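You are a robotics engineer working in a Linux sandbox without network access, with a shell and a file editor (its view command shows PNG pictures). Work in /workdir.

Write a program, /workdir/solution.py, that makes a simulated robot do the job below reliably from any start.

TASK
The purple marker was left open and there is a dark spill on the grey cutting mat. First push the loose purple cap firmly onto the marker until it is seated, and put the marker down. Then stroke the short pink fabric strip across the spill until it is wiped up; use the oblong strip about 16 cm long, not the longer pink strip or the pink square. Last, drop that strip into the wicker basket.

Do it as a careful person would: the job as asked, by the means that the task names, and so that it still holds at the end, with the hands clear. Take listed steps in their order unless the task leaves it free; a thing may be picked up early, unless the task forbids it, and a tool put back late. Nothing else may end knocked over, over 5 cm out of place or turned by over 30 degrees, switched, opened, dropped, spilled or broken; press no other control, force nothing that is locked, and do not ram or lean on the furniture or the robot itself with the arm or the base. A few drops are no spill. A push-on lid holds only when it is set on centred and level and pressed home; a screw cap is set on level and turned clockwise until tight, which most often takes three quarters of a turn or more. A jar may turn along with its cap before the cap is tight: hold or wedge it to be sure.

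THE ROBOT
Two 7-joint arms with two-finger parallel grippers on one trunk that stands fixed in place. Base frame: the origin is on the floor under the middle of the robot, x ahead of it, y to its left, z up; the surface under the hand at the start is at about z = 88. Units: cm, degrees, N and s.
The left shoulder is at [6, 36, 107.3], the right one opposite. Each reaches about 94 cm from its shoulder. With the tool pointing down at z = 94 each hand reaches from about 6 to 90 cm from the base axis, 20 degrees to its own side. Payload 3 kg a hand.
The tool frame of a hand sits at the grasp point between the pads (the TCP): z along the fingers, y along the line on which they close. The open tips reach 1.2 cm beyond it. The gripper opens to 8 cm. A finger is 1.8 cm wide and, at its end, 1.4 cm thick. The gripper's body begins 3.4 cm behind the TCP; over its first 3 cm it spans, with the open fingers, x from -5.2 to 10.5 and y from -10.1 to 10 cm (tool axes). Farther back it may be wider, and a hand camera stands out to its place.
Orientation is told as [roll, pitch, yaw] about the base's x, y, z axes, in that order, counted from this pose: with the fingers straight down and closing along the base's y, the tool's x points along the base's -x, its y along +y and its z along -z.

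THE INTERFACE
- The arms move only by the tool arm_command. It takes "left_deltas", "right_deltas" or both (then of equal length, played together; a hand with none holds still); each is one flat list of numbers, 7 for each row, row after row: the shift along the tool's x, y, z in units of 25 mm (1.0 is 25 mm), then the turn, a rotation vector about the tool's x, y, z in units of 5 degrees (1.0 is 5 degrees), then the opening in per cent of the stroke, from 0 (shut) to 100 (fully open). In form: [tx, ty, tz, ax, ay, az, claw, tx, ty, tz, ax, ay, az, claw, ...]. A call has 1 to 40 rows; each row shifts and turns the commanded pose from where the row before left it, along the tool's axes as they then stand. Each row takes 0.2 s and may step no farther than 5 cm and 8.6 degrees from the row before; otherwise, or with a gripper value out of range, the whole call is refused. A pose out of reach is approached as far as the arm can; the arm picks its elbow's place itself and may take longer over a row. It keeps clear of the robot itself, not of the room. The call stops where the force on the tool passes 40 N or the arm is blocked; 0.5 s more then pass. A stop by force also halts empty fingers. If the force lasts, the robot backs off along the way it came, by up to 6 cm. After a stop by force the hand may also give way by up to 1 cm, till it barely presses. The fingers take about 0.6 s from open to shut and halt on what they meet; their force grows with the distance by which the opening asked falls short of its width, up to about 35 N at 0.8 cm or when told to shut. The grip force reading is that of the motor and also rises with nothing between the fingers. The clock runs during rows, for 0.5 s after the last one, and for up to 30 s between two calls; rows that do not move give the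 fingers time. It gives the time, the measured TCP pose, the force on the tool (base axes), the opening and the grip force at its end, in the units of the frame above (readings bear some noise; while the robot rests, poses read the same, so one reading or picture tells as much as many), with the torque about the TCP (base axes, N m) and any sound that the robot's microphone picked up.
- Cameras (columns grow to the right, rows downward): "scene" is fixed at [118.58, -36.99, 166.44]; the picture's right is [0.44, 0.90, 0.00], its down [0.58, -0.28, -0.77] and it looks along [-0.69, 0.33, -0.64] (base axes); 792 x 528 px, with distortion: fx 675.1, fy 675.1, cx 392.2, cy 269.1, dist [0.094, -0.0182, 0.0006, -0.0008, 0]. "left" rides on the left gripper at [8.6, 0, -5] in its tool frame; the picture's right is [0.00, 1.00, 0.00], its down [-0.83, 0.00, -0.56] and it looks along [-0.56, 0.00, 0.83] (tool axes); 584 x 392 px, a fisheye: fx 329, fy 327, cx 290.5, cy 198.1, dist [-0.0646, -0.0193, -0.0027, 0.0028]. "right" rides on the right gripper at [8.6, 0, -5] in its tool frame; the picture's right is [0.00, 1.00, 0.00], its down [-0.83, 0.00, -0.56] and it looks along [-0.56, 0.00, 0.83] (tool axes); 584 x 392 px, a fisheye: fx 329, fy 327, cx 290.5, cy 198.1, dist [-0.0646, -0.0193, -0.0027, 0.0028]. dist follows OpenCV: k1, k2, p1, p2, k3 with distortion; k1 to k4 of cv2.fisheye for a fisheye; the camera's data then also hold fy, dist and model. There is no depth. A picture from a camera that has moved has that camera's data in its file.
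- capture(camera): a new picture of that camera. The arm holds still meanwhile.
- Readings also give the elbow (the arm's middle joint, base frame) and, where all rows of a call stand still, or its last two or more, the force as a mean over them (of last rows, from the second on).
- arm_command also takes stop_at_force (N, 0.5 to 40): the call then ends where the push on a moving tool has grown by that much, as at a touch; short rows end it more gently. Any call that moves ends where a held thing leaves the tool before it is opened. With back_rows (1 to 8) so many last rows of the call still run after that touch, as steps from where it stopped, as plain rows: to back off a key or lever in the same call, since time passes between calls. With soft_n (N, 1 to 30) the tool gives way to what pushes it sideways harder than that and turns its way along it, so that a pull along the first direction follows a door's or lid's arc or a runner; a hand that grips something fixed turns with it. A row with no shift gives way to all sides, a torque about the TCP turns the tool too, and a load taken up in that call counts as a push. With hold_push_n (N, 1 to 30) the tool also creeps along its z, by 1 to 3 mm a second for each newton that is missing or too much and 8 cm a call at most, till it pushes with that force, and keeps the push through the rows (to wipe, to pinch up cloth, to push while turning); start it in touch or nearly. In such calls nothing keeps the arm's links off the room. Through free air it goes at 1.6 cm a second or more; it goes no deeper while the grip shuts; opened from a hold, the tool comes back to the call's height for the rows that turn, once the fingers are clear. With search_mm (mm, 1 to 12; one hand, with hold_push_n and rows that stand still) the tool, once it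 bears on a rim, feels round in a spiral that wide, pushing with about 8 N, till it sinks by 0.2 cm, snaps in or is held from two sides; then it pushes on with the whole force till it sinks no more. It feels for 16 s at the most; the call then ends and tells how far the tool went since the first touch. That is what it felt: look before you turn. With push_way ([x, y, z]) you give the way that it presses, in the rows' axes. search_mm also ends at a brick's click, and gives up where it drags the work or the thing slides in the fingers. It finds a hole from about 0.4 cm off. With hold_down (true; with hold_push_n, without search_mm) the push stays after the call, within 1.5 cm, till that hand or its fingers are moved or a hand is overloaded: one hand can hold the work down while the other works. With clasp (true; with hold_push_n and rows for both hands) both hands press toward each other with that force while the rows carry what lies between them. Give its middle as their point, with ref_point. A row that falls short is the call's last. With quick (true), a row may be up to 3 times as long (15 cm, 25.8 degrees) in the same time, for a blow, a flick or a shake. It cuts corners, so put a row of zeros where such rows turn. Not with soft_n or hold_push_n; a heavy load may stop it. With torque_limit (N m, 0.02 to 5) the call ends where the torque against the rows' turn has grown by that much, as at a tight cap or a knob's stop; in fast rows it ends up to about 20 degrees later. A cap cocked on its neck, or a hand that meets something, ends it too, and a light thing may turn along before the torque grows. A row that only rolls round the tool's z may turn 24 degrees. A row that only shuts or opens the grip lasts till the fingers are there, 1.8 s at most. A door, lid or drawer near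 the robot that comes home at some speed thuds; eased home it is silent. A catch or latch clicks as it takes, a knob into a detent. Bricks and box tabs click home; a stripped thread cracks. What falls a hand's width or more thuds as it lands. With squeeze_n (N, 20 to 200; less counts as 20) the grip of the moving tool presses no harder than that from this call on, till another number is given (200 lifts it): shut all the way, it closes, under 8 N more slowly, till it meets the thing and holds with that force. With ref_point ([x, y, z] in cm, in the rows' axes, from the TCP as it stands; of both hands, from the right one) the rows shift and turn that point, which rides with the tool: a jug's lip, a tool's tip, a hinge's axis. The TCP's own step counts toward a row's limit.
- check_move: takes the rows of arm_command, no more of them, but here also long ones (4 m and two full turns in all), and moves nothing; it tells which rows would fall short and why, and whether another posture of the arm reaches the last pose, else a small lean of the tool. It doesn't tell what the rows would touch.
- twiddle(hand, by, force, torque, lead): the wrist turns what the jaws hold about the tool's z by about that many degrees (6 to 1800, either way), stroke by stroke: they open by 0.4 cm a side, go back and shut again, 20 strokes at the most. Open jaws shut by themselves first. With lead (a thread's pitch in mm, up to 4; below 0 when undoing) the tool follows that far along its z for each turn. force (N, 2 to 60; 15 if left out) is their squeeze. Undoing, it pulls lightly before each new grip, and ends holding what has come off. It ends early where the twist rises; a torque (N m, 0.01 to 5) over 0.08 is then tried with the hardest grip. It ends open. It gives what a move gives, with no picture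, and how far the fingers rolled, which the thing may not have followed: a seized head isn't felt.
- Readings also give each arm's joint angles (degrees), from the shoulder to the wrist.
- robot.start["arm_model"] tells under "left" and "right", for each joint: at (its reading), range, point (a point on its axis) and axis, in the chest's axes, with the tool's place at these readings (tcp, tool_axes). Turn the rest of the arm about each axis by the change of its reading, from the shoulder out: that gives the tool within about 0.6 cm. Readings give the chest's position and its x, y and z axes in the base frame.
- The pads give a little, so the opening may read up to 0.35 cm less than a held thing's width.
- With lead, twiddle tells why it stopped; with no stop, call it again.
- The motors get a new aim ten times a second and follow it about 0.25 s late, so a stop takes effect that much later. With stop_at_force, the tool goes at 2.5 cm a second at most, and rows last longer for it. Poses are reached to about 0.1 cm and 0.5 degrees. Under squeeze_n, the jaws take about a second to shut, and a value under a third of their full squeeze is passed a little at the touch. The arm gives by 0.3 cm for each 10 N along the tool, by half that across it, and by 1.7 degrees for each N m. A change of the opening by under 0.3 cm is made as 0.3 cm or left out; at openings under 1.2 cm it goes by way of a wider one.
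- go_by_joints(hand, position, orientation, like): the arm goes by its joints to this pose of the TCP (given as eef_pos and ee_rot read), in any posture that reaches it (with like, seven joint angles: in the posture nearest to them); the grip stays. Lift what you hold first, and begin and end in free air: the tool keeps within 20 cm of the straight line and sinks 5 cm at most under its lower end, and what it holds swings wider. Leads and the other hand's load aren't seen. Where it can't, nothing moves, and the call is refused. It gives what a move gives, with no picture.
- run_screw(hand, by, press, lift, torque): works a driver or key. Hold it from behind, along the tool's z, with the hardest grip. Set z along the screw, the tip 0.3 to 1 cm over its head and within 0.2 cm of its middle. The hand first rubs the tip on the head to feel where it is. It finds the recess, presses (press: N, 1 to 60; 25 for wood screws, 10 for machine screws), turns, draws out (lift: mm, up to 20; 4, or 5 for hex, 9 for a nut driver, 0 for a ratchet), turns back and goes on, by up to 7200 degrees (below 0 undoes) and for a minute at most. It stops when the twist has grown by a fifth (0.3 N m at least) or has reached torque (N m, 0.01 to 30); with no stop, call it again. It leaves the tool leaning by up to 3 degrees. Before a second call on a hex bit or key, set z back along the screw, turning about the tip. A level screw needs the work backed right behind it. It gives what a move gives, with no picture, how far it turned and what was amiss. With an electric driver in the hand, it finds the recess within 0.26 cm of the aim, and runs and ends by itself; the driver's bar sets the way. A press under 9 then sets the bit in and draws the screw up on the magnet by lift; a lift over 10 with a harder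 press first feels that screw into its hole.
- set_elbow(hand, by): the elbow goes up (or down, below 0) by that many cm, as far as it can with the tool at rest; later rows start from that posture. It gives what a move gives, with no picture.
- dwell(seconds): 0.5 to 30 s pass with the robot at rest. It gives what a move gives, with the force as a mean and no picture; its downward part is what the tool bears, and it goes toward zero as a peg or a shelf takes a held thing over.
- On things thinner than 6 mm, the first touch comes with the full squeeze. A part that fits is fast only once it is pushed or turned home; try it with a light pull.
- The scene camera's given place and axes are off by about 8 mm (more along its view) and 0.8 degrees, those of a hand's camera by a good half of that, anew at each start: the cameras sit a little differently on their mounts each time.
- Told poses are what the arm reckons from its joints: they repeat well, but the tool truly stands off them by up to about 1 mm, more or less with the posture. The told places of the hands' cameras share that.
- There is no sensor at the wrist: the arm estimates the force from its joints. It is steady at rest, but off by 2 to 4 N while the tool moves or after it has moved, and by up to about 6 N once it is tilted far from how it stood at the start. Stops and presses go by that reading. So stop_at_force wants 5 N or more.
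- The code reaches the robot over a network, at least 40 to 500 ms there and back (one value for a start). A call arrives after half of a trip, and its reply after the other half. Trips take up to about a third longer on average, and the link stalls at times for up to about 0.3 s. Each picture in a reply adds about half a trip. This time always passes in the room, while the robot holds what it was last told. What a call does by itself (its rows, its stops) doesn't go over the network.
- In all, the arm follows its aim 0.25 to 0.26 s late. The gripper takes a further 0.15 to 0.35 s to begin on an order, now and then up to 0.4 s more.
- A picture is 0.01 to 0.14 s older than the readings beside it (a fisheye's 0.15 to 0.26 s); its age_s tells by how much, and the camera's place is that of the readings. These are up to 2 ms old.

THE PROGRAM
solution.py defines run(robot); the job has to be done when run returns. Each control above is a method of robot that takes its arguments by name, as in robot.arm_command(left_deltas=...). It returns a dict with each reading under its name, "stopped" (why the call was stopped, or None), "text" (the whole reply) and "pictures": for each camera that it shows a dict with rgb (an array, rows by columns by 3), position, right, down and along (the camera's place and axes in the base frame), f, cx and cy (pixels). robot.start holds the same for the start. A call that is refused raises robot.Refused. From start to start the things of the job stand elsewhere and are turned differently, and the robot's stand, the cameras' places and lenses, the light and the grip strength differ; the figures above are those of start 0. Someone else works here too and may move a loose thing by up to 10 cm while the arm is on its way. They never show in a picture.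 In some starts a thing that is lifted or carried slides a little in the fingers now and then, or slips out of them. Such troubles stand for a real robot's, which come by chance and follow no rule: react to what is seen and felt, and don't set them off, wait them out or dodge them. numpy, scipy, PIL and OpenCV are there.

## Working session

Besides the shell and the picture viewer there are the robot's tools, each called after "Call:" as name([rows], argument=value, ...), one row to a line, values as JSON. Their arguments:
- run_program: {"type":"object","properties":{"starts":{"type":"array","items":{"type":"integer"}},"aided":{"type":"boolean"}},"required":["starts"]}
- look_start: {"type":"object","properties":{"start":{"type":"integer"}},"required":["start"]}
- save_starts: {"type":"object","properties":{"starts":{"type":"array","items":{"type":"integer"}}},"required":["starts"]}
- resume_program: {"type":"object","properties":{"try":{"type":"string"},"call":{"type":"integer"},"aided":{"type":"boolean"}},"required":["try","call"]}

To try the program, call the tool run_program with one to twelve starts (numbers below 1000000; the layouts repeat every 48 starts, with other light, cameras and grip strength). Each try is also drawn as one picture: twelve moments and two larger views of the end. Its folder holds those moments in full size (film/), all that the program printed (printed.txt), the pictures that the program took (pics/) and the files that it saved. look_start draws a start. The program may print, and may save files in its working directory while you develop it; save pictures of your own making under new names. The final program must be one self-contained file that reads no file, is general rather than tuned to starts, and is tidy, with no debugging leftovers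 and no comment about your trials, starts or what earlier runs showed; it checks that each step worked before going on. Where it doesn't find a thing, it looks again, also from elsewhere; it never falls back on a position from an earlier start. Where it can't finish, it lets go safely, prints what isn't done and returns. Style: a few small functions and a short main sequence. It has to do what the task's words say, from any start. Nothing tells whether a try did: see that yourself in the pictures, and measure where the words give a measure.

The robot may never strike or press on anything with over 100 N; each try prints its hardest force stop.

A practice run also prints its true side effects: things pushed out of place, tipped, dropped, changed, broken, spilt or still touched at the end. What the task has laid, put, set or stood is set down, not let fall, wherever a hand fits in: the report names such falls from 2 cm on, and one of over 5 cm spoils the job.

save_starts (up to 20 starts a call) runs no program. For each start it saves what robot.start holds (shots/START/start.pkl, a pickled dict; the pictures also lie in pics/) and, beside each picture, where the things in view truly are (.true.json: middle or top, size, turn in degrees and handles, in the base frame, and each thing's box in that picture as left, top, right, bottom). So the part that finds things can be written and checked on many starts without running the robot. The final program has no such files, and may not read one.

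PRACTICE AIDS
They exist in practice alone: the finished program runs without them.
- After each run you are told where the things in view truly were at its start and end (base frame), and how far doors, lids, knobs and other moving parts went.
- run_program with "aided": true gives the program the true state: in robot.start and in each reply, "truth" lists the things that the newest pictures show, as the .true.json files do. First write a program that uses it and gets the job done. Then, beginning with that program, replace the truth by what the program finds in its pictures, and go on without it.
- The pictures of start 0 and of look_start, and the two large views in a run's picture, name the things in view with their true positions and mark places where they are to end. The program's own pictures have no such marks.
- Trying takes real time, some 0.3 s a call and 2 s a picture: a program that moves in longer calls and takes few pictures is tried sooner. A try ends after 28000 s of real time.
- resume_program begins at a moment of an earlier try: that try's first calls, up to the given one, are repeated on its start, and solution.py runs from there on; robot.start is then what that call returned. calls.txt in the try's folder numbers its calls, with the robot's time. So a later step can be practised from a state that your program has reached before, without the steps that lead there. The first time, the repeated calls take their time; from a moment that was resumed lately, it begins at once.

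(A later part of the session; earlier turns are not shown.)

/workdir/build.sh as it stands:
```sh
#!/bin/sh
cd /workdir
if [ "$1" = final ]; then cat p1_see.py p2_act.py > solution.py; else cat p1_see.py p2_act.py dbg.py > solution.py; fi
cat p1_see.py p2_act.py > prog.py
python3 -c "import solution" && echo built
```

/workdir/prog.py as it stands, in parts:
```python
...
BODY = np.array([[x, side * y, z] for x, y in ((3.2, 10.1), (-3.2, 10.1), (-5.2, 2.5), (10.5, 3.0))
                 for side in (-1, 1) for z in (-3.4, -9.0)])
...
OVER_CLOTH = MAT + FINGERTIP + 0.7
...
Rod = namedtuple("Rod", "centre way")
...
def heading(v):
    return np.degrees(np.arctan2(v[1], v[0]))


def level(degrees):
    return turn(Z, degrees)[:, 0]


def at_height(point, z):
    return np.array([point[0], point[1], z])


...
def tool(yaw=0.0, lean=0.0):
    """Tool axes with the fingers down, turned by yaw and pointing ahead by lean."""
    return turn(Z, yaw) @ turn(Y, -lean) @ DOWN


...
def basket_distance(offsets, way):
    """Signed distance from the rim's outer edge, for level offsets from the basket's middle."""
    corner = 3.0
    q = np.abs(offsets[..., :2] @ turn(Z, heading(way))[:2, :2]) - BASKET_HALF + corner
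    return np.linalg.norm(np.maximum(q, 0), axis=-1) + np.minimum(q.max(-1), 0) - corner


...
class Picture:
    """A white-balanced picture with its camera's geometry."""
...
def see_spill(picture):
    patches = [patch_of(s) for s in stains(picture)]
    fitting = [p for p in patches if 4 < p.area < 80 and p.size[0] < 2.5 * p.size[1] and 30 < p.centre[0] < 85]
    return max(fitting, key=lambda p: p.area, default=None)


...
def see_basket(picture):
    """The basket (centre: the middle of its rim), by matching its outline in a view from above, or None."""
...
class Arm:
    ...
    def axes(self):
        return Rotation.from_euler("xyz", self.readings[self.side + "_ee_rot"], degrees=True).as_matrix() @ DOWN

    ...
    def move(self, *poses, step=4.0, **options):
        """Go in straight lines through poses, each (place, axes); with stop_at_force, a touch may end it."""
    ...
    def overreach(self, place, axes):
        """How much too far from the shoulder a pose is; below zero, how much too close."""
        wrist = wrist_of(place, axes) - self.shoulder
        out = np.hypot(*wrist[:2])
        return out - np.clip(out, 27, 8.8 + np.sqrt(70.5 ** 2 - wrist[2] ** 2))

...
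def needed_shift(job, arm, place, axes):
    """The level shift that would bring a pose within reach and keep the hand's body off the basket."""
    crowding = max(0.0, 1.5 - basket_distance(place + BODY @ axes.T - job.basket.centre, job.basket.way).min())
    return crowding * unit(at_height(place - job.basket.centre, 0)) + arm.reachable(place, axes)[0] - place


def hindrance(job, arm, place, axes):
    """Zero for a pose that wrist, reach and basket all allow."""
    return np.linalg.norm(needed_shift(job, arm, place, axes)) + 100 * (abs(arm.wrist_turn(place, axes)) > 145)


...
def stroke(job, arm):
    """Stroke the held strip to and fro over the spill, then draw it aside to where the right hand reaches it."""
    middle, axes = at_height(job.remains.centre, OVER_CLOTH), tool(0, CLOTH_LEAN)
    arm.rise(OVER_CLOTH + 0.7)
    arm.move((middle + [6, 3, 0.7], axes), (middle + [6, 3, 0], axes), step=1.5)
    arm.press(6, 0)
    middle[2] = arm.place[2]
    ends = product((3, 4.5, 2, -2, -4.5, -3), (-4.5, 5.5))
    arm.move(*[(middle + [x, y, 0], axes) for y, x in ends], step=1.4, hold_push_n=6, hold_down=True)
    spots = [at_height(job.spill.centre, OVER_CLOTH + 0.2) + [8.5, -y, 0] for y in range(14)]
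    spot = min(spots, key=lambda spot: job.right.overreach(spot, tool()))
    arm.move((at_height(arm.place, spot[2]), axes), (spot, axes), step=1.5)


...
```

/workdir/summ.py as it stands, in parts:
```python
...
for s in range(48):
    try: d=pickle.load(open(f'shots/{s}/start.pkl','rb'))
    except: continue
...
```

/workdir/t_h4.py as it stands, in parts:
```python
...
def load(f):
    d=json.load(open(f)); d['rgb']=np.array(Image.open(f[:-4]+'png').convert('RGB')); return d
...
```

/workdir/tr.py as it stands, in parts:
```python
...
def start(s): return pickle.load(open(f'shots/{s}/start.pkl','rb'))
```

```bash
cd /workdir && cat p1_see.py; cat lg.sh; ls runs/036_start6564; grep -n "bask" runs/036_start6564/log.txt | cut -c1-400 | head -40
```

```text
"""Cap the purple marker, wipe up the spill with the short pink strip, drop the strip in the basket.

Lengths are in cm, angles in degrees, forces in N; places are in the base frame unless said otherwise.
"""
from collections import namedtuple
from contextlib import suppress
from functools import partial
from itertools import product
from types import SimpleNamespace

import cv2
import numpy as np
from scipy.optimize import least_squares
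from scipy.spatial.transform import Rotation

Y, Z = np.eye(3)[1:]
DOWN = np.diag([-1.0, 1.0, -1.0])

# The things. Round ones are lists of (place along the axis, radius).
TABLE = 88.0
MAT = TABLE + 0.3
RIM = TABLE + 11.0
BASKET_HALF = np.array([15.0, 11.0])
STRIP_SIZE = np.array([16.0, 6.3])
CAP = [(-1.8, 0.42), (-1.6, 0.6), (1.8, 0.6)]
CAP_HALF, CAP_RADIUS = 1.8, 0.6
BARREL_RADIUS, BARREL_MIDDLE, SEAT, NIB = 0.55, -1.6, 3.85, 6.4
CAPPED_LENGTH = 14.05

# The hand, in tool axes.
FINGERTIP = 1.2
GRIP_DEPTH = 0.8
PAD = np.array([0.2, 0.43, 0.27])
BODY = np.array([[x, side * y, z] for x, y in ((3.2, 10.1), (-3.2, 10.1), (-5.2, 2.5), (10.5, 3.0))
                 for side in (-1, 1) for z in (-3.4, -9.0)])

# The middle of the last joint's range, and the wrist's height that keeps the forearm off the table.
WRIST_MIDDLE = -45
LOWEST_WRIST = TABLE + 10.5

# Heights of the grasp point.
LOW, HIGH, CARRY, LOOKOUT = TABLE + 8.5, RIM + 4, RIM + 15, RIM + 22
MARKER_GRIP = TABLE + BARREL_RADIUS + GRIP_DEPTH
OVER_CLOTH = MAT + FINGERTIP + 0.7

# Where the right hand holds the marker out to the left one, and where that one waits.
MEETING = np.array([52.0, 10.0, HIGH])
WAITING = np.array([42.0, 66.0, LOW])

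# Cloth is pressed with the fingertips' edges.
CLOTH_LEAN = 13

STILL = [0.0] * 6

Rod = namedtuple("Rod", "centre way")
Patch = namedtuple("Patch", "centre way size area")


class Failed(Exception):
    """A step that did not work."""


# ---------------------------------------------------------------- geometry

def unit(v):
    return np.asarray(v, float) / np.linalg.norm(v, axis=-1, keepdims=True)


def turn(axis, degrees):
    return Rotation.from_rotvec(unit(axis) * np.radians(degrees)).as_matrix()


def heading(v):
    return np.degrees(np.arctan2(v[1], v[0]))


def level(degrees):
    return turn(Z, degrees)[:, 0]


def at_height(point, z):
    return np.array([point[0], point[1], z])


def apart(a, b):
    return np.hypot(a[0] - b[0], a[1] - b[1])


def wrapped(degrees, period=360):
    return (degrees + period / 2) % period - period / 2


def tool(yaw=0.0, lean=0.0):
    """Tool axes with the fingers down, turned by yaw and pointing ahead by lean."""
    return turn(Z, yaw) @ turn(Y, -lean) @ DOWN


def wrist_of(place, axes):
    return place - 21.4 * axes[:, 2]


def patch_of(points):
    """The smallest rectangle round points that lie in a level plane."""
    flat = points[:, :2].astype(np.float32)
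    centre, size, angle = cv2.minAreaRect(flat)
    way = level(angle if size[0] > size[1] else angle + 90)
    return Patch(at_height(centre, points[0, 2]), way, np.sort(size)[::-1], cv2.contourArea(flat))


def basket_distance(offsets, way):
    """Signed distance from the rim's outer edge, for level offsets from the basket's middle."""
    corner = 3.0
    q = np.abs(offsets[..., :2] @ turn(Z, heading(way))[:2, :2]) - BASKET_HALF + corner
    return np.linalg.norm(np.maximum(q, 0), axis=-1) + np.minimum(q.max(-1), 0) - corner


# ---------------------------------------------------------------- pictures

def disc(size):
    return cv2.getStructuringElement(cv2.MORPH_ELLIPSE, (size, size))


def opened(mask, size):
    return cv2.morphologyEx(mask.astype(np.uint8), cv2.MORPH_OPEN, disc(size))


def closed(mask, size):
    return cv2.morphologyEx(mask.astype(np.uint8), cv2.MORPH_CLOSE, disc(size))


def outlines(mask, least):
    found, _ = cv2.findContours(mask.astype(np.uint8), cv2.RETR_EXTERNAL, cv2.CHAIN_APPROX_NONE)
    return [c[:, 0].astype(np.float32) for c in found if cv2.contourArea(c) >= least]


def white_balanced(rgb):
    """Take out the colour cast, judged by ever paler pixels: table, mat and robot are nearly grey."""
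    lit, cast = rgb[rgb.max(2) > 50][::7], np.ones(3)
    for paleness in (0.5, 0.65, 0.75, 0.75):
        greys = lit[(lit / cast).min(1) > paleness * (lit / cast).max(1)]
        cast = np.median(greys / greys.mean(1, keepdims=True), axis=0)
    return (rgb / cast).astype(np.float32)


class Picture:
    """A white-balanced picture with its camera's geometry."""

    def __init__(self, data, shift=0.0):
        self.eye = np.array(data["position"], float) + shift
        self.axes = np.array([data["right"], data["down"], data["along"]], float)
        self.lens = np.array([[data["f"], 0, data["cx"]], [0, data["fy"], data["cy"]], [0, 0, 1.0]])
        self.dist = np.array(data["dist"], float)
        self.model = cv2.fisheye if data["model"] == "fisheye" else cv2
        self.rgb = white_balanced(cv2.GaussianBlur(data["rgb"].astype(np.float32), (0, 0), 0.6))
        self.hue, self.sat, self.value = cv2.split(cv2.cvtColor(self.rgb, cv2.COLOR_RGB2HSV))

    def pixels(self, points):
        """Where points show; those far outside the view get (-1, -1)."""
        seen = (points.reshape(-1, 1, 3) - self.eye) @ self.axes.T
        px, _ = self.model.projectPoints(seen, np.zeros(3), np.zeros(3), self.lens, self.dist)
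        px[unit(seen)[..., 2] < 0.45] = -1
        return px.reshape(points.shape[:-1] + (2,)).astype(np.float32)

    def rays(self, px):
        flat = self.model.undistortPoints(np.reshape(px, (-1, 1, 2)).astype(float), self.lens, self.dist)
        return unit(np.c_[flat[:, 0], np.ones(len(flat))] @ self.axes)

    def on_plane(self, px, point, normal=Z):
        rays = self.rays(px)
        return self.eye + rays * ((point - self.eye) @ normal / (rays @ normal))[:, None]

    def coloured(self, hue, spread, least_sat):
        return (np.abs(wrapped(self.hue - hue)) < spread) & (self.sat > least_sat) & (self.value > 22)

    def pink(self):
        return opened(closed(self.coloured(332, 16, 0.38) & (self.value > 70), 5), 3)

    def purple(self):
        """Outlines of the purple parts, cut where the colour has dropped to half, in fine pixels."""
        fine = 3
        core = cv2.dilate(opened(self.coloured(268, 17, 0.25), 2), disc(3))
        chroma = (self.rgb[..., 2] - self.rgb[..., 1]) * (core & self.coloured(268, 26, 0))
        edge = chroma - np.maximum(0.45 * cv2.dilate(chroma, disc(5)), 5)
        mask = closed(cv2.resize(edge, None, fx=fine, fy=fine) > 0, 2 * fine + 1)
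        return [(c + 0.5) / fine - 0.5 for c in outlines(mask, 6 * fine ** 2)]


def camera_shift(picture, place, axes, gap):
    """How far a hand camera truly sits from its told place, in tool axes, from its two black pads."""
    pads = np.array([place + axes @ ((PAD + Y * gap / 2) * [1, side, 1]) for side in (-1, 1)])
    seen = []
    for u, v in picture.pixels(pads).astype(int):
        window = picture.value[v - 60:v + 60, u - 55:u + 55]
        dark = opened(window < 1.3 * np.percentile(window, 7) + 12, 11)
        _, _, stats, centres = cv2.connectedComponentsWithStats(dark)
        seen.append(centres[1 + stats[1:, cv2.CC_STAT_AREA].argmax()] + [u - 55, v - 60])
    fit = least_squares(lambda shift: np.cross(pads - picture.eye - shift, picture.rays(np.array(seen))).ravel(),
                        np.zeros(3))
    return axes.T @ fit.x


def fit_rod(picture, outline, shape, rod_of, start, stiffness=0.0):
    """Fit a round thing's silhouette to an outline; gives the rod and the misfit in cm.

    rod_of turns the free numbers into a Rod; stiffness draws them toward start.
    """
    rays = picture.rays(outline)
    sight = unit(rays.mean(0))
    across = unit(np.cross(picture.axes[1], sight))
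    angles = np.linspace(0, 2 * np.pi, 36, endpoint=False)
    circle = np.c_[np.cos(angles), np.sin(angles)]
    sides = circle @ [across, np.cross(sight, across)]
    reach = (rays / (rays @ sight)[:, None]) @ sides.T
    inside = outline[reach.argmax(0), 1] < picture.rgb.shape[0] - 3
    distance = np.linalg.norm(rod_of(start).centre - picture.eye)

    def misfit(numbers):
        centre, way = rod_of(numbers)
        first = unit(np.cross(way, sight + 0.01 * across))
        ring = circle @ [first, np.cross(way, first)]
        points = np.vstack([centre + along * way + radius * ring for along, radius in shape]) - picture.eye
        model = ((points / (points @ sight)[:, None]) @ sides.T).max(0)
        return np.r_[(model - reach.max(0))[inside] * distance, np.multiply(stiffness, numbers - start)]

    fit = least_squares(misfit, start, loss="soft_l1", f_scale=0.05, x_scale="jac")
    return rod_of(fit.x), np.sqrt(np.mean(fit.fun[:inside.sum()] ** 2))


# ---------------------------------------------------------------- finding the things

def purple_parts(picture):
    """The marker (way: toward its nib) or None, the patch of its front part, and the other purple outlines."""
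    parts = [(patch_of(picture.on_plane(c, Z * (TABLE + BARREL_RADIUS))), c) for c in picture.purple()]
    parts = [(p, c) for p, c in parts if 1.0 < p.size[0] < 10 and 0.35 < p.size[1] < 2.8 and p.centre[0] > 15]
    for (barrel, _), (front, _) in product(parts, parts):
        step = front.centre - barrel.centre
        in_line = np.linalg.norm(np.cross(step, barrel.way)) < 0.9
        if barrel.size[0] > 6 and front.size[0] < 5.5 and in_line and 5.5 < np.linalg.norm(step) < 8.2:
            marker = Rod(barrel.centre - BARREL_MIDDLE * unit(step), unit(step))
            return marker, front, [c for p, c in parts if p is not barrel and p is not front]
    return None, None, [c for _, c in parts]


def see_marker(picture):
    return purple_parts(picture)[0]


def see_marker_length(picture):
    """The lying marker's whole length, with what sits on its nib, or None."""
    marker, front, _ = purple_parts(picture)
    return marker and NIB + (front.centre - marker.centre) @ marker.way + front.size[0] / 2


def shows_purple(picture, points):
    parts = picture.purple()
    return all(any(cv2.pointPolygonTest(c, px.tolist(), True) > -4 for c in parts) for px in picture.pixels(points))


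def mouth_score(picture, outline, cap):
    """Above zero where the lying cap's way points to its mouth: a dark hole, and squarer than the other end."""
    along, across = ((picture.on_plane(outline, cap.centre) - cap.centre) @ turn(Z, heading(cap.way)))[:, :2].T

    def squareness(depth):
        return (depth + across).max() + (depth - across).max() - np.ptp(across[depth > -0.8])

    steps = np.arange(-CAP_HALF, 1.0, 0.05)
    line = picture.pixels(cap.centre + np.outer(CAP_HALF + steps, cap.way)[None])
    light = cv2.remap(picture.value, line, None, cv2.INTER_LINEAR)[0] + 1
    light /= np.median(light[steps < -0.6])
    hole = min(0.58, light[steps > 0.35].min() - 0.08) - light[np.abs(steps + 0.1) < 0.33].min()
    return hole + 1.5 * (squareness(along - along.max()) - squareness(along.min() - along) - 0.055)


def see_cap(picture):
    """The loose cap, standing or lying (way: toward its mouth), or None."""
    fits = []
    for outline in purple_parts(picture)[2]:
        high, low = (patch_of(picture.on_plane(outline, Z * (TABLE + up))) for up in (CAP_HALF, CAP_RADIUS))
        standing, misfit = fit_rod(picture, outline, CAP, lambda n: Rod(at_height(n, high.centre[2]), -Z),
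                                   high.centre[:2])
        fits.append((0.7 * misfit, standing))
        lying, misfit = fit_rod(picture, outline, CAP, lambda n: Rod(at_height(n, low.centre[2]), level(n[2])),
                                np.r_[low.centre[:2], heading(low.way)])
        near = Rod(lying.centre, lying.way * np.sign(lying.way @ (picture.eye - lying.centre)))
        fits.append((misfit, near if mouth_score(picture, outline, near) > 0 else Rod(near.centre, -near.way)))
    misfit, cap = min(fits, key=lambda fit: fit[0], default=(np.inf, None))
    return cap if misfit < 0.25 else None


def see_held_cap(picture, place, axes, expected):
    """The cap between the fingers of the hand that took the picture, or None. Like expected, it is in tool axes."""
    def distance(outline):
        return np.linalg.norm((picture.on_plane(outline, place, axes[:, 2] - axes[:, 0]).mean(0) - place) @ axes)

    def rod_of(slid):
        centre = expected.centre + slid[0] * np.cross(Y, expected.way) + slid[1] * expected.way
        return Rod(place + axes @ centre, axes @ turn(Y, slid[2]) @ expected.way)

    parts = [c for c in picture.purple() if cv2.contourArea(c) > 150 and distance(c) < 2.5]
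    if not parts:
        return None
    cap, misfit = fit_rod(picture, np.vstack(parts), CAP, rod_of, np.zeros(3), [0.5, 0.02, 0.025])
    return Rod((cap.centre - place) @ axes, cap.way @ axes) if misfit < 0.12 else None


def see_held_marker(picture, place, axes):
    """The marker in the other hand, whose pose is given, or None."""
    parts = [(picture.on_plane(c, place, axes[:, 1]) - place) @ axes for c in picture.purple()]
    parts = [p for p in parts if -8 < p[:, 0].mean() < 8 and abs(p[:, 2].mean() - GRIP_DEPTH) < 3.5]
    if len(parts) < 2:
        return None
    points = np.vstack(parts)
    dx, dz, x, z = cv2.fitLine(points[:, ::2].astype(np.float32), cv2.DIST_L2, 0, 0.001, 0.001)[:, 0]
    way, through = np.array([dx, 0, dz]) * -np.sign(dx), np.array([x, 0, z])
    centre = through + way * (((points - through) @ way).max() - NIB)
    return Rod(place + axes @ centre, axes @ way)


def pink_patches(picture, height=MAT):
    patches = [patch_of(picture.on_plane(c, Z * height)) for c in outlines(picture.pink(), 60)]
    return [p for p in patches if p.area > 15]


def shows_pink(picture, point):
    u, v = picture.pixels(point).astype(int)
    return picture.pink()[v - 30:v + 30, u - 40:u + 40].mean() > 0.3


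def see_strip(picture):
    """The pink patch that has the short strip's size, or None."""
    fitting = [p for p in pink_patches(picture)
               if np.all(np.abs(p.size - STRIP_SIZE) < [2.0, 1.2]) and p.area > 0.75 * p.size.prod()]
    return min(fitting, key=lambda p: np.abs(p.size - STRIP_SIZE).sum(), default=None)


def see_used_strip(picture, near):
    """The strip in any shape: the pink patch close to where it was let go, or None."""
    fitting = [p for p in pink_patches(picture) if apart(p.centre, near) < 12 and p.area < 1.2 * STRIP_SIZE.prod()]
    return min(fitting, key=lambda p: apart(p.centre, near), default=None)


def see_strip_in(picture, basket):
    patches = pink_patches(picture, TABLE + 1.5)
    return next((p for p in patches if basket_distance(p.centre - basket.centre, basket.way) < -3), None)


def stains(picture):
    """Outlines, in the mat's plane, of dark reddish marks that have the greenish grey mat round them."""
    red, green, blue = cv2.split(cv2.GaussianBlur(picture.rgb, (0, 0), 1.0) + 4)
    ground = cv2.medianBlur(np.clip(green, 0, 255).astype(np.uint8), 201)
    pink = cv2.dilate(opened(picture.coloured(332, 25, 0.45) & (red > 0.9 * ground), 2), disc(9))
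    mask = (red > 1.1 * green) & (blue > 0.93 * green) & (red > blue) & (red < 1.05 * ground) & (pink == 0)
    found = []
    for outline in outlines(closed(opened(mask, 3), 5), 8):
        filled = cv2.fillPoly(np.zeros(mask.shape, np.uint8), [outline.astype(np.int32)], 1)
        around = cv2.dilate(filled, disc(31)) > cv2.dilate(filled, disc(5))
        if np.mean(picture.sat[around] < 0.3) > 0.6 and np.percentile((green / red)[around], 85) > 1.01:
            found.append(picture.on_plane(outline, Z * MAT))
    return found


def see_spill(picture):
    patches = [patch_of(s) for s in stains(picture)]
    fitting = [p for p in patches if 4 < p.area < 80 and p.size[0] < 2.5 * p.size[1] and 30 < p.centre[0] < 85]
    return max(fitting, key=lambda p: p.area, default=None)


def see_remains(picture, spill):
    """What is left of the spill, or None."""
    left = [s for s in stains(picture) if apart(s.mean(0), spill.centre) < spill.size[0] / 2 + 1.5]
    return patch_of(np.vstack(left)) if sum(patch_of(s).area for s in left) > 0.1 else None


def see_basket(picture):
    """The basket (centre: the middle of its rim), by matching its outline in a view from above, or None."""
    step = 0.4
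    grid = np.stack(np.meshgrid(np.arange(0, 100, step), np.arange(-100, 60, step), RIM), -1)[:, :, 0]
    grain = cv2.blur(np.abs(picture.value - cv2.blur(picture.value, (5, 5))), (5, 5)) / (picture.value + 20)
    straw = closed(picture.coloured(33, 14, 0.36), 5) * np.clip(grain / 0.04, 0, 1)
    top = cv2.remap(straw.astype(np.float32), picture.pixels(grid), None, cv2.INTER_LINEAR)
    offsets = step * np.stack(np.meshgrid(*[np.arange(-52, 53)] * 2), -1)

    def match(angle):
        d = basket_distance(offsets, level(angle))
        inner, outer = (d > -1.6) & (d <= 0), (d > 0) & (d < 1.6)
        score = cv2.filter2D(top, -1, inner / inner.sum() - outer / outer.sum(), borderType=cv2.BORDER_CONSTANT)
        best = np.unravel_index(score.argmax(), score.shape)
        return score[best], angle, best

    rough = max(map(match, range(0, 180, 6)))[1]
    score, angle, best = max(map(match, range(rough - 4, rough + 5)))
    return Rod(grid[best], level(angle)) if score > 0.3 else None
#!/bin/sh
# lg.sh RUN FROM TO : log excerpt
grep -v '^      #' /workdir/runs/$1/log.txt | awk -v a=$2 -v b=$3 '/^[0-9]+ /{n=$1} n+0>=a+0 && n+0<=b+0' | sed -e 's/stopped in row [0-9]* ([a-z]* hand): the force on the tool changed.*/TOUCH/' -e 's/ yNone tNone//' -e 's/close_marker>//' -e 's/ | strip.* | bask[^|]*/ /' -e 's/ q \[[^]]*\]//' | cut -c1-${4:-300}
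calls.txt
film
film.png
log.txt
pics
printed.txt
solution.py
1:      TRUE mk [45.1,10.3,88.5] y-96.0 t90 | strip [82.4,9.4,88.3] yNone tNone | bask [45.3,-13.0,93.5] y80.0 t0 | cap [41.8,20.7,89.8] y-96.0 t0
4:      -> see_basket ([44.4,-13.2,99.0] [0.19,0.98,0.0]) 0.2s
12:      TRUE mk [45.1,10.3,88.5] y-96.0 t90 | strip [82.4,9.4,88.3] yNone tNone | bask [45.3,-13.0,93.5] y80.0 t0 | cap [41.8,20.7,89.8] y-96.0 t0
21:      TRUE mk [45.1,10.3,88.5] y-96.0 t90 | strip [82.4,9.4,88.3] yNone tNone | bask [45.3,-13.0,93.5] y80.0 t0 | cap [41.8,20.7,89.8] y-96.0 t0
26:      TRUE mk [45.1,10.3,88.5] y-96.0 t90 | strip [82.4,9.4,88.3] yNone tNone | bask [45.3,-13.0,93.5] y80.0 t0 | cap [41.8,20.7,89.8] y-96.0 t0
33:      TRUE mk [45.1,10.3,88.5] y-96.0 t90 | strip [82.4,9.4,88.3] yNone tNone | bask [45.3,-13.0,93.5] y80.0 t0 | cap [41.8,20.7,89.8] y-96.0 t0
41:15 t22.9 R close_marker>take_marker>find_basket>search>look_down_on>travel rows 10  [44.43,-13.14,121.03] [-0.4,19.7,-0.1] F [0.2,-0.4,2.1] gap 1.2 7.99 gf 0.0 q [18,-9,8,106,10,101,26] 
43:16 capture right close_marker>take_marker>find_basket>search>look_down_on
44:      TRUE mk [45.1,10.3,88.5] y-96.0 t90 | strip [82.4,9.4,88.3] yNone tNone | bask [45.3,-13.0,93.5] y80.0 t0 | cap [42.3,66.0,95.6] y-96.0 t0
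45:      -> see_basket ([45.2,-13.2,99.0] [0.19,0.98,0.0]) 0.2s
49:      TRUE mk [45.1,10.3,88.5] y-96.0 t90 | strip [82.4,9.4,88.3] yNone tNone | bask [45.3,-13.0,93.5] y80.0 t0 | cap [42.3,66.0,95.6] y-96.0 t0
66:26 t52.8 R close_marker>take_marker>find_basket>search>look_down_on>travel rows 10  [45.01,-13.1,120.99] [-0.3,20.0,0.1] F [0.0,-0.2,1.8] gap 1.2 3.29 gf 0.1 q [22,-8,4,105,9,101,26] 
68:27 capture right close_marker>take_marker>find_basket>search>look_down_on
69:      TRUE mk [44.2,18.5,88.5] y-59.0 t90 | strip [82.4,9.4,88.3] yNone tNone | bask [45.3,-13.0,93.5] y80.0 t0 | cap [41.9,66.0,95.5] y-96.0 t0
70:      -> see_basket ([45.2,-13.2,99.0] [0.19,0.98,0.0]) 0.2s
74:      TRUE mk [44.2,18.5,88.5] y-59.0 t90 | strip [82.4,9.4,88.3] yNone tNone | bask [45.3,-13.0,93.5] y80.0 t0 | cap [41.9,66.0,95.5] y-96.0 t0
79:      TRUE mk [44.2,18.5,88.5] y-59.0 t90 | strip [82.4,9.4,88.3] yNone tNone | bask [45.3,-13.0,93.5] y80.0 t0 | cap [42.0,66.0,95.5] y-96.0 t0
84:      TRUE mk [44.2,18.5,88.5] y-59.0 t90 | strip [82.4,9.4,88.3] yNone tNone | bask [45.3,-13.0,93.5] y80.0 t0 | cap [42.0,66.0,95.5] y-96.0 t0
91:      TRUE mk [44.2,18.5,88.5] y-59.0 t90 | strip [82.4,9.4,88.3] yNone tNone | bask [45.3,-13.0,93.5] y80.0 t0 | cap [42.0,66.0,95.5] y-96.0 t0
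108:      TRUE mk [52.0,10.1,102.2] y-10.0 t65 | strip [82.4,9.4,88.3] yNone tNone | bask [45.3,-13.0,93.5] y80.0 t0 | cap [56.1,20.7,107.4] y-125.0 t65
142:      TRUE mk [43.3,14.4,88.6] y-96.0 t89 | strip [82.4,9.4,88.3] yNone tNone | bask [45.3,-13.0,93.5] y80.0 t0 | cap [48.9,13.7,88.6] y88.0 t89
151:      TRUE mk [43.3,14.4,88.6] y-96.0 t89 | strip [82.4,9.4,88.3] yNone tNone | bask [45.3,-13.0,93.5] y80.0 t0 | cap [48.9,13.7,88.6] y88.0 t89
158:      TRUE mk [43.3,14.4,88.6] y-96.0 t89 | strip [82.4,9.4,88.3] yNone tNone | bask [45.3,-13.0,93.5] y80.0 t0 | cap [48.9,13.7,88.6] y88.0 t89
165:      TRUE mk [43.3,14.4,88.6] y-96.0 t89 | strip [82.4,9.4,88.3] yNone tNone | bask [45.3,-13.0,93.5] y80.0 t0 | cap [48.9,13.7,88.6] y88.0 t89
193:      TRUE mk [43.3,14.4,88.6] y-96.0 t89 | strip [70.1,8.2,88.8] yNone tNone | bask [45.0,-13.2,93.5] y81.0 t0 | cap [48.9,13.7,88.6] y88.0 t89
200:      TRUE mk [43.3,14.4,88.6] y-96.0 t89 | strip [70.1,8.2,88.8] yNone tNone | bask [45.0,-13.2,93.5] y81.0 t0 | cap [48.9,13.7,88.6] y88.0 t89
209:      TRUE mk [43.3,14.4,88.6] y-96.0 t89 | strip [70.1,8.2,88.8] yNone tNone | bask [45.0,-13.2,93.5] y81.0 t0 | cap [48.9,13.7,88.6] y88.0 t89
216:      TRUE mk [43.3,14.4,88.6] y-96.0 t89 | strip [70.1,8.2,88.8] yNone tNone | bask [45.0,-13.2,93.5] y81.0 t0 | cap [48.9,13.7,88.6] y88.0 t89
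223:      TRUE mk [43.3,14.4,88.6] y-96.0 t89 | strip [70.2,8.2,88.7] yNone tNone | bask [45.0,-13.2,93.5] y81.0 t0 | cap [48.9,13.7,88.6] y88.0 t89
230:92 t192.0 R drop_strip>find_basket>search>look_down_on>travel rows 9  [45.26,-13.23,120.99] [0.1,19.7,0.4] F [0.8,-1.2,0.2] gap 4.01 0.19 gf 13.1 q [14,-8,11,105,10,101,25] 
232:93 capture right drop_strip>find_basket>search>look_down_on
233:      TRUE mk [43.3,14.4,88.6] y-96.0 t89 | strip [42.8,-12.8,118.3] yNone tNone | bask [45.0,-13.2,93.5] y81.0 t0 | cap [48.9,13.7,88.6] y88.0 t89
234:      -> see_basket ([45.2,-13.2,99.0] [0.17,0.98,0.0]) 0.2s
244:      TRUE mk [43.3,14.4,88.6] y-96.0 t89 | strip [43.7,-12.3,89.7] yNone tNone | bask [45.0,-13.2,93.5] y81.0 t0 | cap [48.9,13.7,88.6] y88.0 t89
```

```bash
cd /workdir && sed -n 143,215p runs/036_start6564/log.txt | grep -v '^      #' | cut -c1-260
```

```text
      -> see_marker_length 14.05 0.0s
60 t112.3 R wipe_spill>take_strip>park>travel rows 19  [45.16,-49.98,121.04] [0.0,-0.2,0.2] F [-0.2,-1.7,-0.5] gap 3.0 3.02 gf 0.1 q [10,-29,-23,124,-11,82,-10] 
61 t116.9 L wipe_spill>take_strip>approach>travel rows 20  [81.94,8.98,102.83] [0.5,-12.8,-10.8] F [1.1,-0.2,1.8] gap 3.98 3.02 gf 0.1 q [17,46,5,60,-7,62,12] 
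62 capture left wipe_spill>take_strip>approach
      TRUE mk [43.3,14.4,88.6] y-96.0 t89 | strip [82.4,9.4,88.3] yNone tNone | bask [45.3,-13.0,93.5] y80.0 t0 | cap [48.9,13.7,88.6] y88.0 t89
      -> see_strip ([82.39,9.4,88.3] [0.19,0.98,0.0] [16.2,6.43] 100.4) 0.0s
63 t118.1 L wipe_spill>take_strip>approach>travel rows 2  [82.37,9.31,96.45] [-0.2,-12.9,-10.7] F [0.2,1.0,0.9] gap 3.98 3.02 gf 0.1 q [16,49,5,64,-7,54,12] 
64 capture left wipe_spill>take_strip>approach
      TRUE mk [43.3,14.4,88.6] y-96.0 t89 | strip [82.4,9.4,88.3] yNone tNone | bask [45.3,-13.0,93.5] y80.0 t0 | cap [48.9,13.7,88.6] y88.0 t89
      -> see_strip ([82.4,9.42,88.3] [0.19,0.98,0.0] [16.21,6.44] 101.24) 0.0s
65 t121.5 L wipe_spill>take_strip rows 4 {'stop_at_force': 8} [82.43,9.33,90.19] [-0.2,-13.0,-11.2] F [0.2,1.5,-1.1] gap 3.98 3.02 gf 0.0 q [16,53,5,66,-7,48,12] 
66 capture left wipe_spill>take_strip
      TRUE mk [43.3,14.4,88.6] y-96.0 t89 | strip [82.4,9.4,88.3] yNone tNone | bask [45.3,-13.0,93.5] y80.0 t0 | cap [48.9,13.7,88.6] y88.0 t89
67 t123.9 L wipe_spill>take_strip>press rows 8 {'hold_push_n': 8, 'hold_down': True} [82.69,9.31,89.78] [-0.1,-13.1,-11.2] F [-1.4,2.2,7.7] gap 3.98 3.02 gf 0.2 q [16,54,5,65,-7,48,12] 
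68 t130.9 L wipe_spill>take_strip>press rows 8 {'hold_push_n': 8, 'hold_down': True} [82.72,9.32,89.78] [-0.1,-13.2,-11.2] F [0.8,1.7,7.2] gap 0.22 3.02 gf 3.4 q [16,54,5,65,-7,48,12] 
69 t131.7 L wipe_spill>stroke>rise rows 1  [82.72,9.31,90.34] [-0.1,-13.2,-11.2] F [0.7,0.9,-1.3] gap 0.22 3.02 gf 4.7 q [16,54,5,65,-7,49,12] 
70 t134.7 L wipe_spill>stroke rows 12  [68.67,17.3,90.27] [-0.2,-12.7,-0.1] F [0.1,0.6,-0.1] gap 0.22 3.02 gf 3.9 q [16,26,1,113,-8,29,23] 
71 t136.9 L wipe_spill>stroke>press rows 8 {'hold_push_n': 6, 'hold_down': True} [68.86,17.28,89.77] [-0.1,-12.7,-0.1] F [-0.8,2.4,4.8] gap 0.19 3.02 gf 3.8 q [16,26,1,113,-8,29,23] 
72 t145.6 L wipe_spill>stroke rows 40 {'hold_push_n': 6, 'hold_down': True} [58.84,16.22,89.79] [-0.1,-14.0,0.1] F [9.2,4.2,15.4] gap 0.22 3.02 gf 3.5 q [22,14,-2,133,-13,20,32] 
73 t154.2 L wipe_spill>stroke rows 40 {'hold_push_n': 6, 'hold_down': True} [68.2,9.7,89.79] [0.1,-12.9,0.0] F [-1.8,2.1,4.1] gap 0.22 3.02 gf 3.6 q [23,29,0,108,-10,31,32] 
74 t158.0 L wipe_spill>stroke rows 16 {'hold_push_n': 6, 'hold_down': True} [68.22,11.2,89.77] [0.0,-13.0,0.0] F [-4.7,2.7,7.4] gap 0.22 3.02 gf 3.8 q [22,28,-0,110,-10,30,30] 
75 t159.4 L wipe_spill>stroke rows 4  [71.19,8.29,90.12] [0.1,-13.0,0.0] F [1.0,2.7,-1.1] gap 0.22 3.02 gf 4.1 q [24,34,0,100,-9,35,31] 
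76 t160.6 L wipe_spill>grip rows 1  [71.27,8.27,90.11] [0.1,-13.0,0.0] F [1.2,2.7,-1.0] gap 4.01 3.02 gf 0.0 q [24,34,0,99,-9,35,31] 
77 t161.8 L wipe_spill>rise rows 3  [71.19,8.28,98.49] [0.1,-13.0,0.0] F [1.2,0.2,0.3] gap 4.01 3.02 gf 0.1 q [23,27,1,97,-8,44,29] 
78 t163.0 L wipe_spill>travel rows 3  [62.7,14.15,98.5] [-0.1,-0.1,-0.2] F [0.7,-0.1,0.8] gap 4.01 3.02 gf 0.1 q [18,15,3,112,-1,53,22] 
79 capture left wipe_spill
      TRUE mk [43.3,14.4,88.6] y-96.0 t89 | strip [70.1,8.2,88.8] yNone tNone | bask [45.0,-13.2,93.5] y81.0 t0 | cap [48.9,13.7,88.6] y88.0 t89
      -> see_remains None 0.0s
80 t164.2 L wipe_spill>travel rows 2  [59.79,9.21,98.43] [0.2,-0.1,0.4] F [1.0,1.9,-0.7] gap 4.01 3.02 gf 0.0 q [22,14,5,113,-2,53,28] 
81 capture left wipe_spill
      TRUE mk [43.3,14.4,88.6] y-96.0 t89 | strip [70.1,8.2,88.8] yNone tNone | bask [45.0,-13.2,93.5] y81.0 t0 | cap [48.9,13.7,88.6] y88.0 t89
      -> see_remains None 0.0s
82 t167.9 L drop_strip>take_strip>park>travel rows 14  [45.13,50.13,120.95] [-0.3,-0.3,-0.3] F [1.5,1.6,0.8] gap 4.01 3.02 gf 0.0 q [2,-28,-18,125,-8,82,-13] 
83 t172.1 R drop_strip>take_strip>approach>travel rows 17  [71.07,8.36,102.94] [0.0,-12.9,-11.1] F [0.4,-0.5,-1.7] gap 4.01 4.03 gf 0.1 q [34,43,3,63,-13,66,52] 
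84 capture right drop_strip>take_strip>approach
      TRUE mk [43.3,14.4,88.6] y-96.0 t89 | strip [70.1,8.2,88.8] yNone tNone | bask [45.0,-13.2,93.5] y81.0 t0 | cap [48.9,13.7,88.6] y88.0 t89
      -> see_used_strip ([70.35,9.01,88.3] [-0.21,0.98,0.0] [9.76,7.21] 55.3) 0.0s
85 t174.3 R drop_strip>take_strip>approach>travel rows 7  [70.4,8.99,96.6] [-0.4,-13.0,35.4] F [-0.9,-1.9,0.8] gap 4.01 4.03 gf 0.0 q [25,43,14,75,-13,50,6] 
86 capture right drop_strip>take_strip>approach
```

View /workdir/runs/036_start6564/film.png

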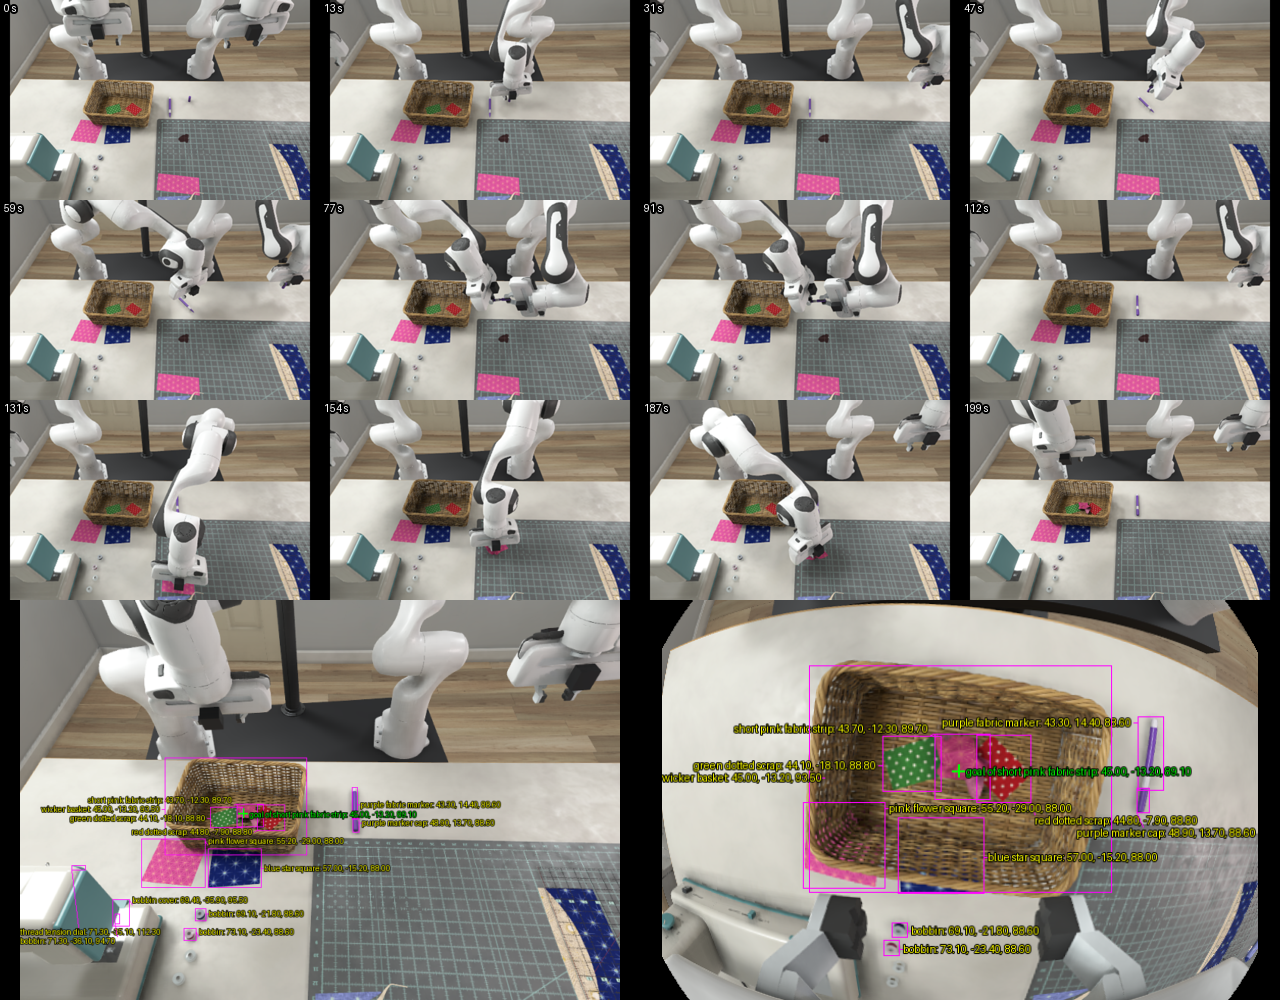

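```bash
cd /workdir && ls shots | sort -n | tr '\n' ' '; cat > t_st.py <<'EOF'
import pickle, glob, json
from prog import *
def clearance(place, axes, b):
    return basket_distance(place + BODY @ axes.T - b.centre, b.way).min()
def edge_clear(place, axes, b):
    pts=np.array([[x,s*10.1,z] for x in np.linspace(-3.2,3.2,9) for s in (-1,1) for z in (-3.4,-9)])
    return basket_distance(place + np.vstack([pts,BODY]) @ axes.T - b.centre, b.way).min()
def path(middle):
    ends=[middle+[x,y,0] for y,x in product((3, 4.5, 2, -2, -4.5, -3), (-4.5, 5.5))]
    return np.vstack([np.linspace(a,b,12) for a,b in zip(ends,ends[1:])])
b=Rod(np.array([45.3,-13,99]),level(80))
print('6564',min(edge_clear(p,tool(0,13),b) for p in path(np.array([62.7,14.2,89.8]))))
for d in sorted(glob.glob('shots/*'),key=lambda s:int(s.split('/')[1])):
    try: s=pickle.load(open(d+'/start.pkl','rb'))
    except Exception as e: continue
    P=Picture(s['pictures']['scene'])
    sp=see_spill(Picture(s['pictures']['left'])) or see_spill(P); b=see_basket(Picture(s['pictures']['right'])) or see_basket(P)
    if sp and b:
        print(d, np.round(sp.centre[:2],1), np.round(b.centre[:2],1), round(heading(b.way)), round(min(edge_clear(p,tool(0,13),b) for p in path(sp.centre)),1))
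EOF
python3 t_st.py
```

```text
0 1 2 3 4 5 6 7 8 9 10 11 12 13 14 15 16 17 18 19 20 21 22 23 24 25 26 27 28 29 30 31 32 33 34 35 96 97 98 99 100 101 102 103 104 105 106 107 108 109 110 111 112 113 114 115 6564 -1.2443541615965064
shots/0 [62.3 22.2] [ 51.2 -35.6] 92 27.9
shots/1 [59.3 13.6] [ 48.4 -43.2] 51 24.8
shots/2 [58.9 17.8] [ 42.  -39.6] 13 29.3
shots/3 [57.2 24.3] [ 51.6 -32. ] 173 29.9
shots/4 [55.6 21.9] [ 50.4 -22.4] 11 16.5
shots/5 [55.7 16.8] [ 42.  -17.6] 55 3.5
shots/6 [59.8 21.4] [ 42.  -27.6] 177 23.8
shots/7 [62.  12.8] [ 50.  -20.4] 107 1.8
shots/8 [60.  13.6] [ 41.6 -39.2] 176 27.7
shots/9 [56.4 15.1] [ 50.8 -42.8] 113 26.1
shots/10 [59.8 12.4] [ 42. -16.] 162 4.7
shots/11 [57.3 21.3] [ 40.  -24.8] 1 20.3
shots/12 [62.7 22.5] [ 37.2 -16.4] 12 12.1
shots/13 [58.1 12.2] [ 37.2 -20. ] 115 6.7
shots/14 [56.6 22.6] [ 46.8 -26. ] -1 23.0
shots/15 [58.4 16.9] [ 40.  -23.2] 113 9.9
shots/16 [62.8  8.5] [ 48.  -55.2] 67 32.9
shots/17 [55.8 20.2] [ 32.8 -17.6] 78 10.4
shots/18 [58.2 13.1] [ 52.8 -24.8] 92 8.1
shots/19 [56.3 16.2] [ 39.6 -37.2] 72 24.1
shots/20 [58.9 -7.8] [ 33.6 -63.6] 81 28.2
shots/21 [54.8 16.5] [ 32.4 -14. ] 135 9.3
shots/22 [57.4 25.3] [ 42.4 -37.6] 168 37.3
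shots/23 [58.  16.4] [ 36.4 -23.6] 30 10.6
shots/24 [56.5 16.7] [ 40.4 -35.2] 52 20.6
shots/25 [55.5 16.3] [ 34.4 -42. ] 11 30.5
shots/26 [59.1 19.2] [ 40.  -21.6] 97 10.6
shots/27 [59.2  5. ] [ 36. -28.] 150 11.7
shots/28 [58.6 15.2] [ 47.6 -42. ] 101 26.3
shots/29 [55.8 22.3] [ 37.6 -17.6] 129 11.7
shots/30 [58.4 20.1] [ 52.  -36.8] 177 31.0
shots/31 [62. 11.] [ 49.2 -45.6] 16 28.0
shots/32 [60.1 11.8] [ 36.  -20.4] 68 6.7
shots/33 [57.  21.6] [ 45.6 -28.8] 21 21.0
shots/34 [58.7 13.1] [ 32.  -21.2] 77 8.8
shots/35 [55.7 12.9] [ 37.2 -50.8] 108 32.5
shots/96 [61.9 22.1] [ 49.6 -34.4] 94 26.3
shots/97 [59.6 13.5] [ 48.4 -43.6] 52 25.2
shots/98 [59.8 18.2] [ 42.4 -40.4] 11 30.8
shots/99 [57.3 25.3] [ 52.  -32.4] 173 31.2
shots/100 [56.2 22.2] [ 51.2 -23.2] 9 18.0
shots/101 [55.5 18.1] [ 45.6 -16. ] 56 2.1
shots/102 [59.7 20.7] [ 42.8 -28.4] 176 23.9
shots/103 [62.2 12.7] [ 49.6 -20.8] 108 2.0
shots/104 [60.7 13.1] [ 40.8 -39.2] 173 27.7
shots/105 [57. 15.] [ 45.6 -43.6] 114 26.8
shots/106 [59.9 11.7] [ 39.2 -17.2] 162 6.0
shots/107 [58.5 21.3] [ 40.4 -25.2] 0 20.9
shots/108 [61.5 22.6] [35.6 -9.6] 16 6.6
shots/109 [57.8 12.4] [ 36.4 -20. ] 115 7.2
shots/110 [56.4 22.7] [ 47.6 -25.6] -1 22.6
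shots/111 [57.8 17.3] [ 42.  -24.8] 112 10.7
shots/112 [62.   8.4] [ 48.4 -55.2] 67 32.5
shots/113 [56.5 20.6] [ 31.6 -17.6] 82 11.0
shots/114 [58.4 13.6] [ 54. -26.] 92 9.7
shots/115 [56.2 16.5] [ 40.8 -38. ] 71 24.6
```

```bash
cd /workdir && python3 - <<'EOF'
s=open('p2_act.py').read()
old='''    ends = product((3, 4.5, 2, -2, -4.5, -3), (-4.5, 5.5))
    arm.move(*[(middle + [x, y, 0], axes) for y, x in ends], step=1.4, hold_push_n=6, hold_down=True)
'''
new='''    ends = [middle + [x, y, 0] for y, x in product((3, 4.5, 2, -2, -4.5, -3), (-4.5, 5.5))]
    poses = [(end + needed_shift(job, arm, end, axes), axes) for end in ends]
    arm.move(*poses, step=1.4, hold_push_n=6, hold_down=True)
'''
assert old in s
s=s.replace(old,new)
old='''key=lambda spot: job.right.overreach(spot, tool()))'''
new='''key=lambda spot: job.right.overreach(spot, tool()) + hindrance(job, arm, spot, axes))'''
assert old in s
s=s.replace(old,new)
open('p2_act.py','w').write(s)
EOF
./build.sh
cat > t_st2.py <<'EOF'
import pickle, glob
from prog import *
from t_st import edge_clear
class A(Arm):
    def __init__(s,sign): s.sign=sign; s.shoulder=np.array([6,36*sign,107.3])
L,R=A(1),A(-1)
def test(sp,b):
    job=SimpleNamespace(basket=b)
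    middle=at_height(sp,89.8); axes=tool(0,13)
    ends=[middle+[x,y,0] for y,x in product((3, 4.5, 2, -2, -4.5, -3), (-4.5, 5.5))]
    sh=[needed_shift(job,L,e,axes) for e in ends]
    ends2=[e+s for e,s in zip(ends,sh)]
    spots = [at_height(sp, OVER_CLOTH + 0.2) + [8.5, -y, 0] for y in range(14)]
    s0=min(spots, key=lambda spot: R.overreach(spot, tool()))
    s1=min(spots, key=lambda spot: R.overreach(spot, tool())+hindrance(job,L,spot,axes))
    f=lambda E:min(edge_clear(p,axes,b) for a,c in zip(E,E[1:]) for p in np.linspace(a,c,12))
    return round(f(ends+[s0]),1),round(f(ends2+[s1]),1), round(max(map(np.linalg.norm,sh)),1), np.round(s1-s0,1)
print('---')
for dy in (0,2,4,6):
    for dx in (0,4):
        print(dx,dy,test(np.array([62.7,14.2,0]),Rod(np.array([45.3+dx,-13+dy,99]),level(80))))
print(test(np.array([58.9,-7.8,0]),Rod(np.array([33.6,-63.6,99]),level(81))))
print(test(np.array([62.3,22.2,0]),Rod(np.array([51.2,-35.6,99]),level(92))))
print(test(np.array([57.4,25.3,0]),Rod(np.array([42.4,-37.6,99]),level(168))))
EOF
python3 t_st2.py | sed -n '/---/,$p'
```

```text
built
---
0 0 (np.float64(-1.2), np.float64(1.2), np.float64(2.7), array([0., 0., 0.]))
4 0 (np.float64(-1.9), np.float64(0.4), np.float64(3.4), array([0., 0., 0.]))
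0 2 (np.float64(-3.2), np.float64(0.7), np.float64(4.7), array([0., 0., 0.]))
4 2 (np.float64(-3.9), np.float64(-0.4), np.float64(5.4), array([0., 0., 0.]))
0 4 (np.float64(-4.9), np.float64(0.5), np.float64(6.4), array([0., 0., 0.]))
4 4 (np.float64(-5.9), np.float64(-1.5), np.float64(7.4), array([0., 1., 0.]))
0 6 (np.float64(-4.8), np.float64(-1.3), np.float64(6.3), array([0., 1., 0.]))
4 6 (np.float64(-7.8), np.float64(-1.6), np.float64(9.3), array([0., 3., 0.]))
(np.float64(28.2), np.float64(28.2), np.float64(0.0), array([0., 0., 0.]))
(np.float64(20.5), np.float64(20.5), np.float64(0.0), array([0., 0., 0.]))
(np.float64(34.7), np.float64(34.7), np.float64(0.0), array([0., 0., 0.]))
```

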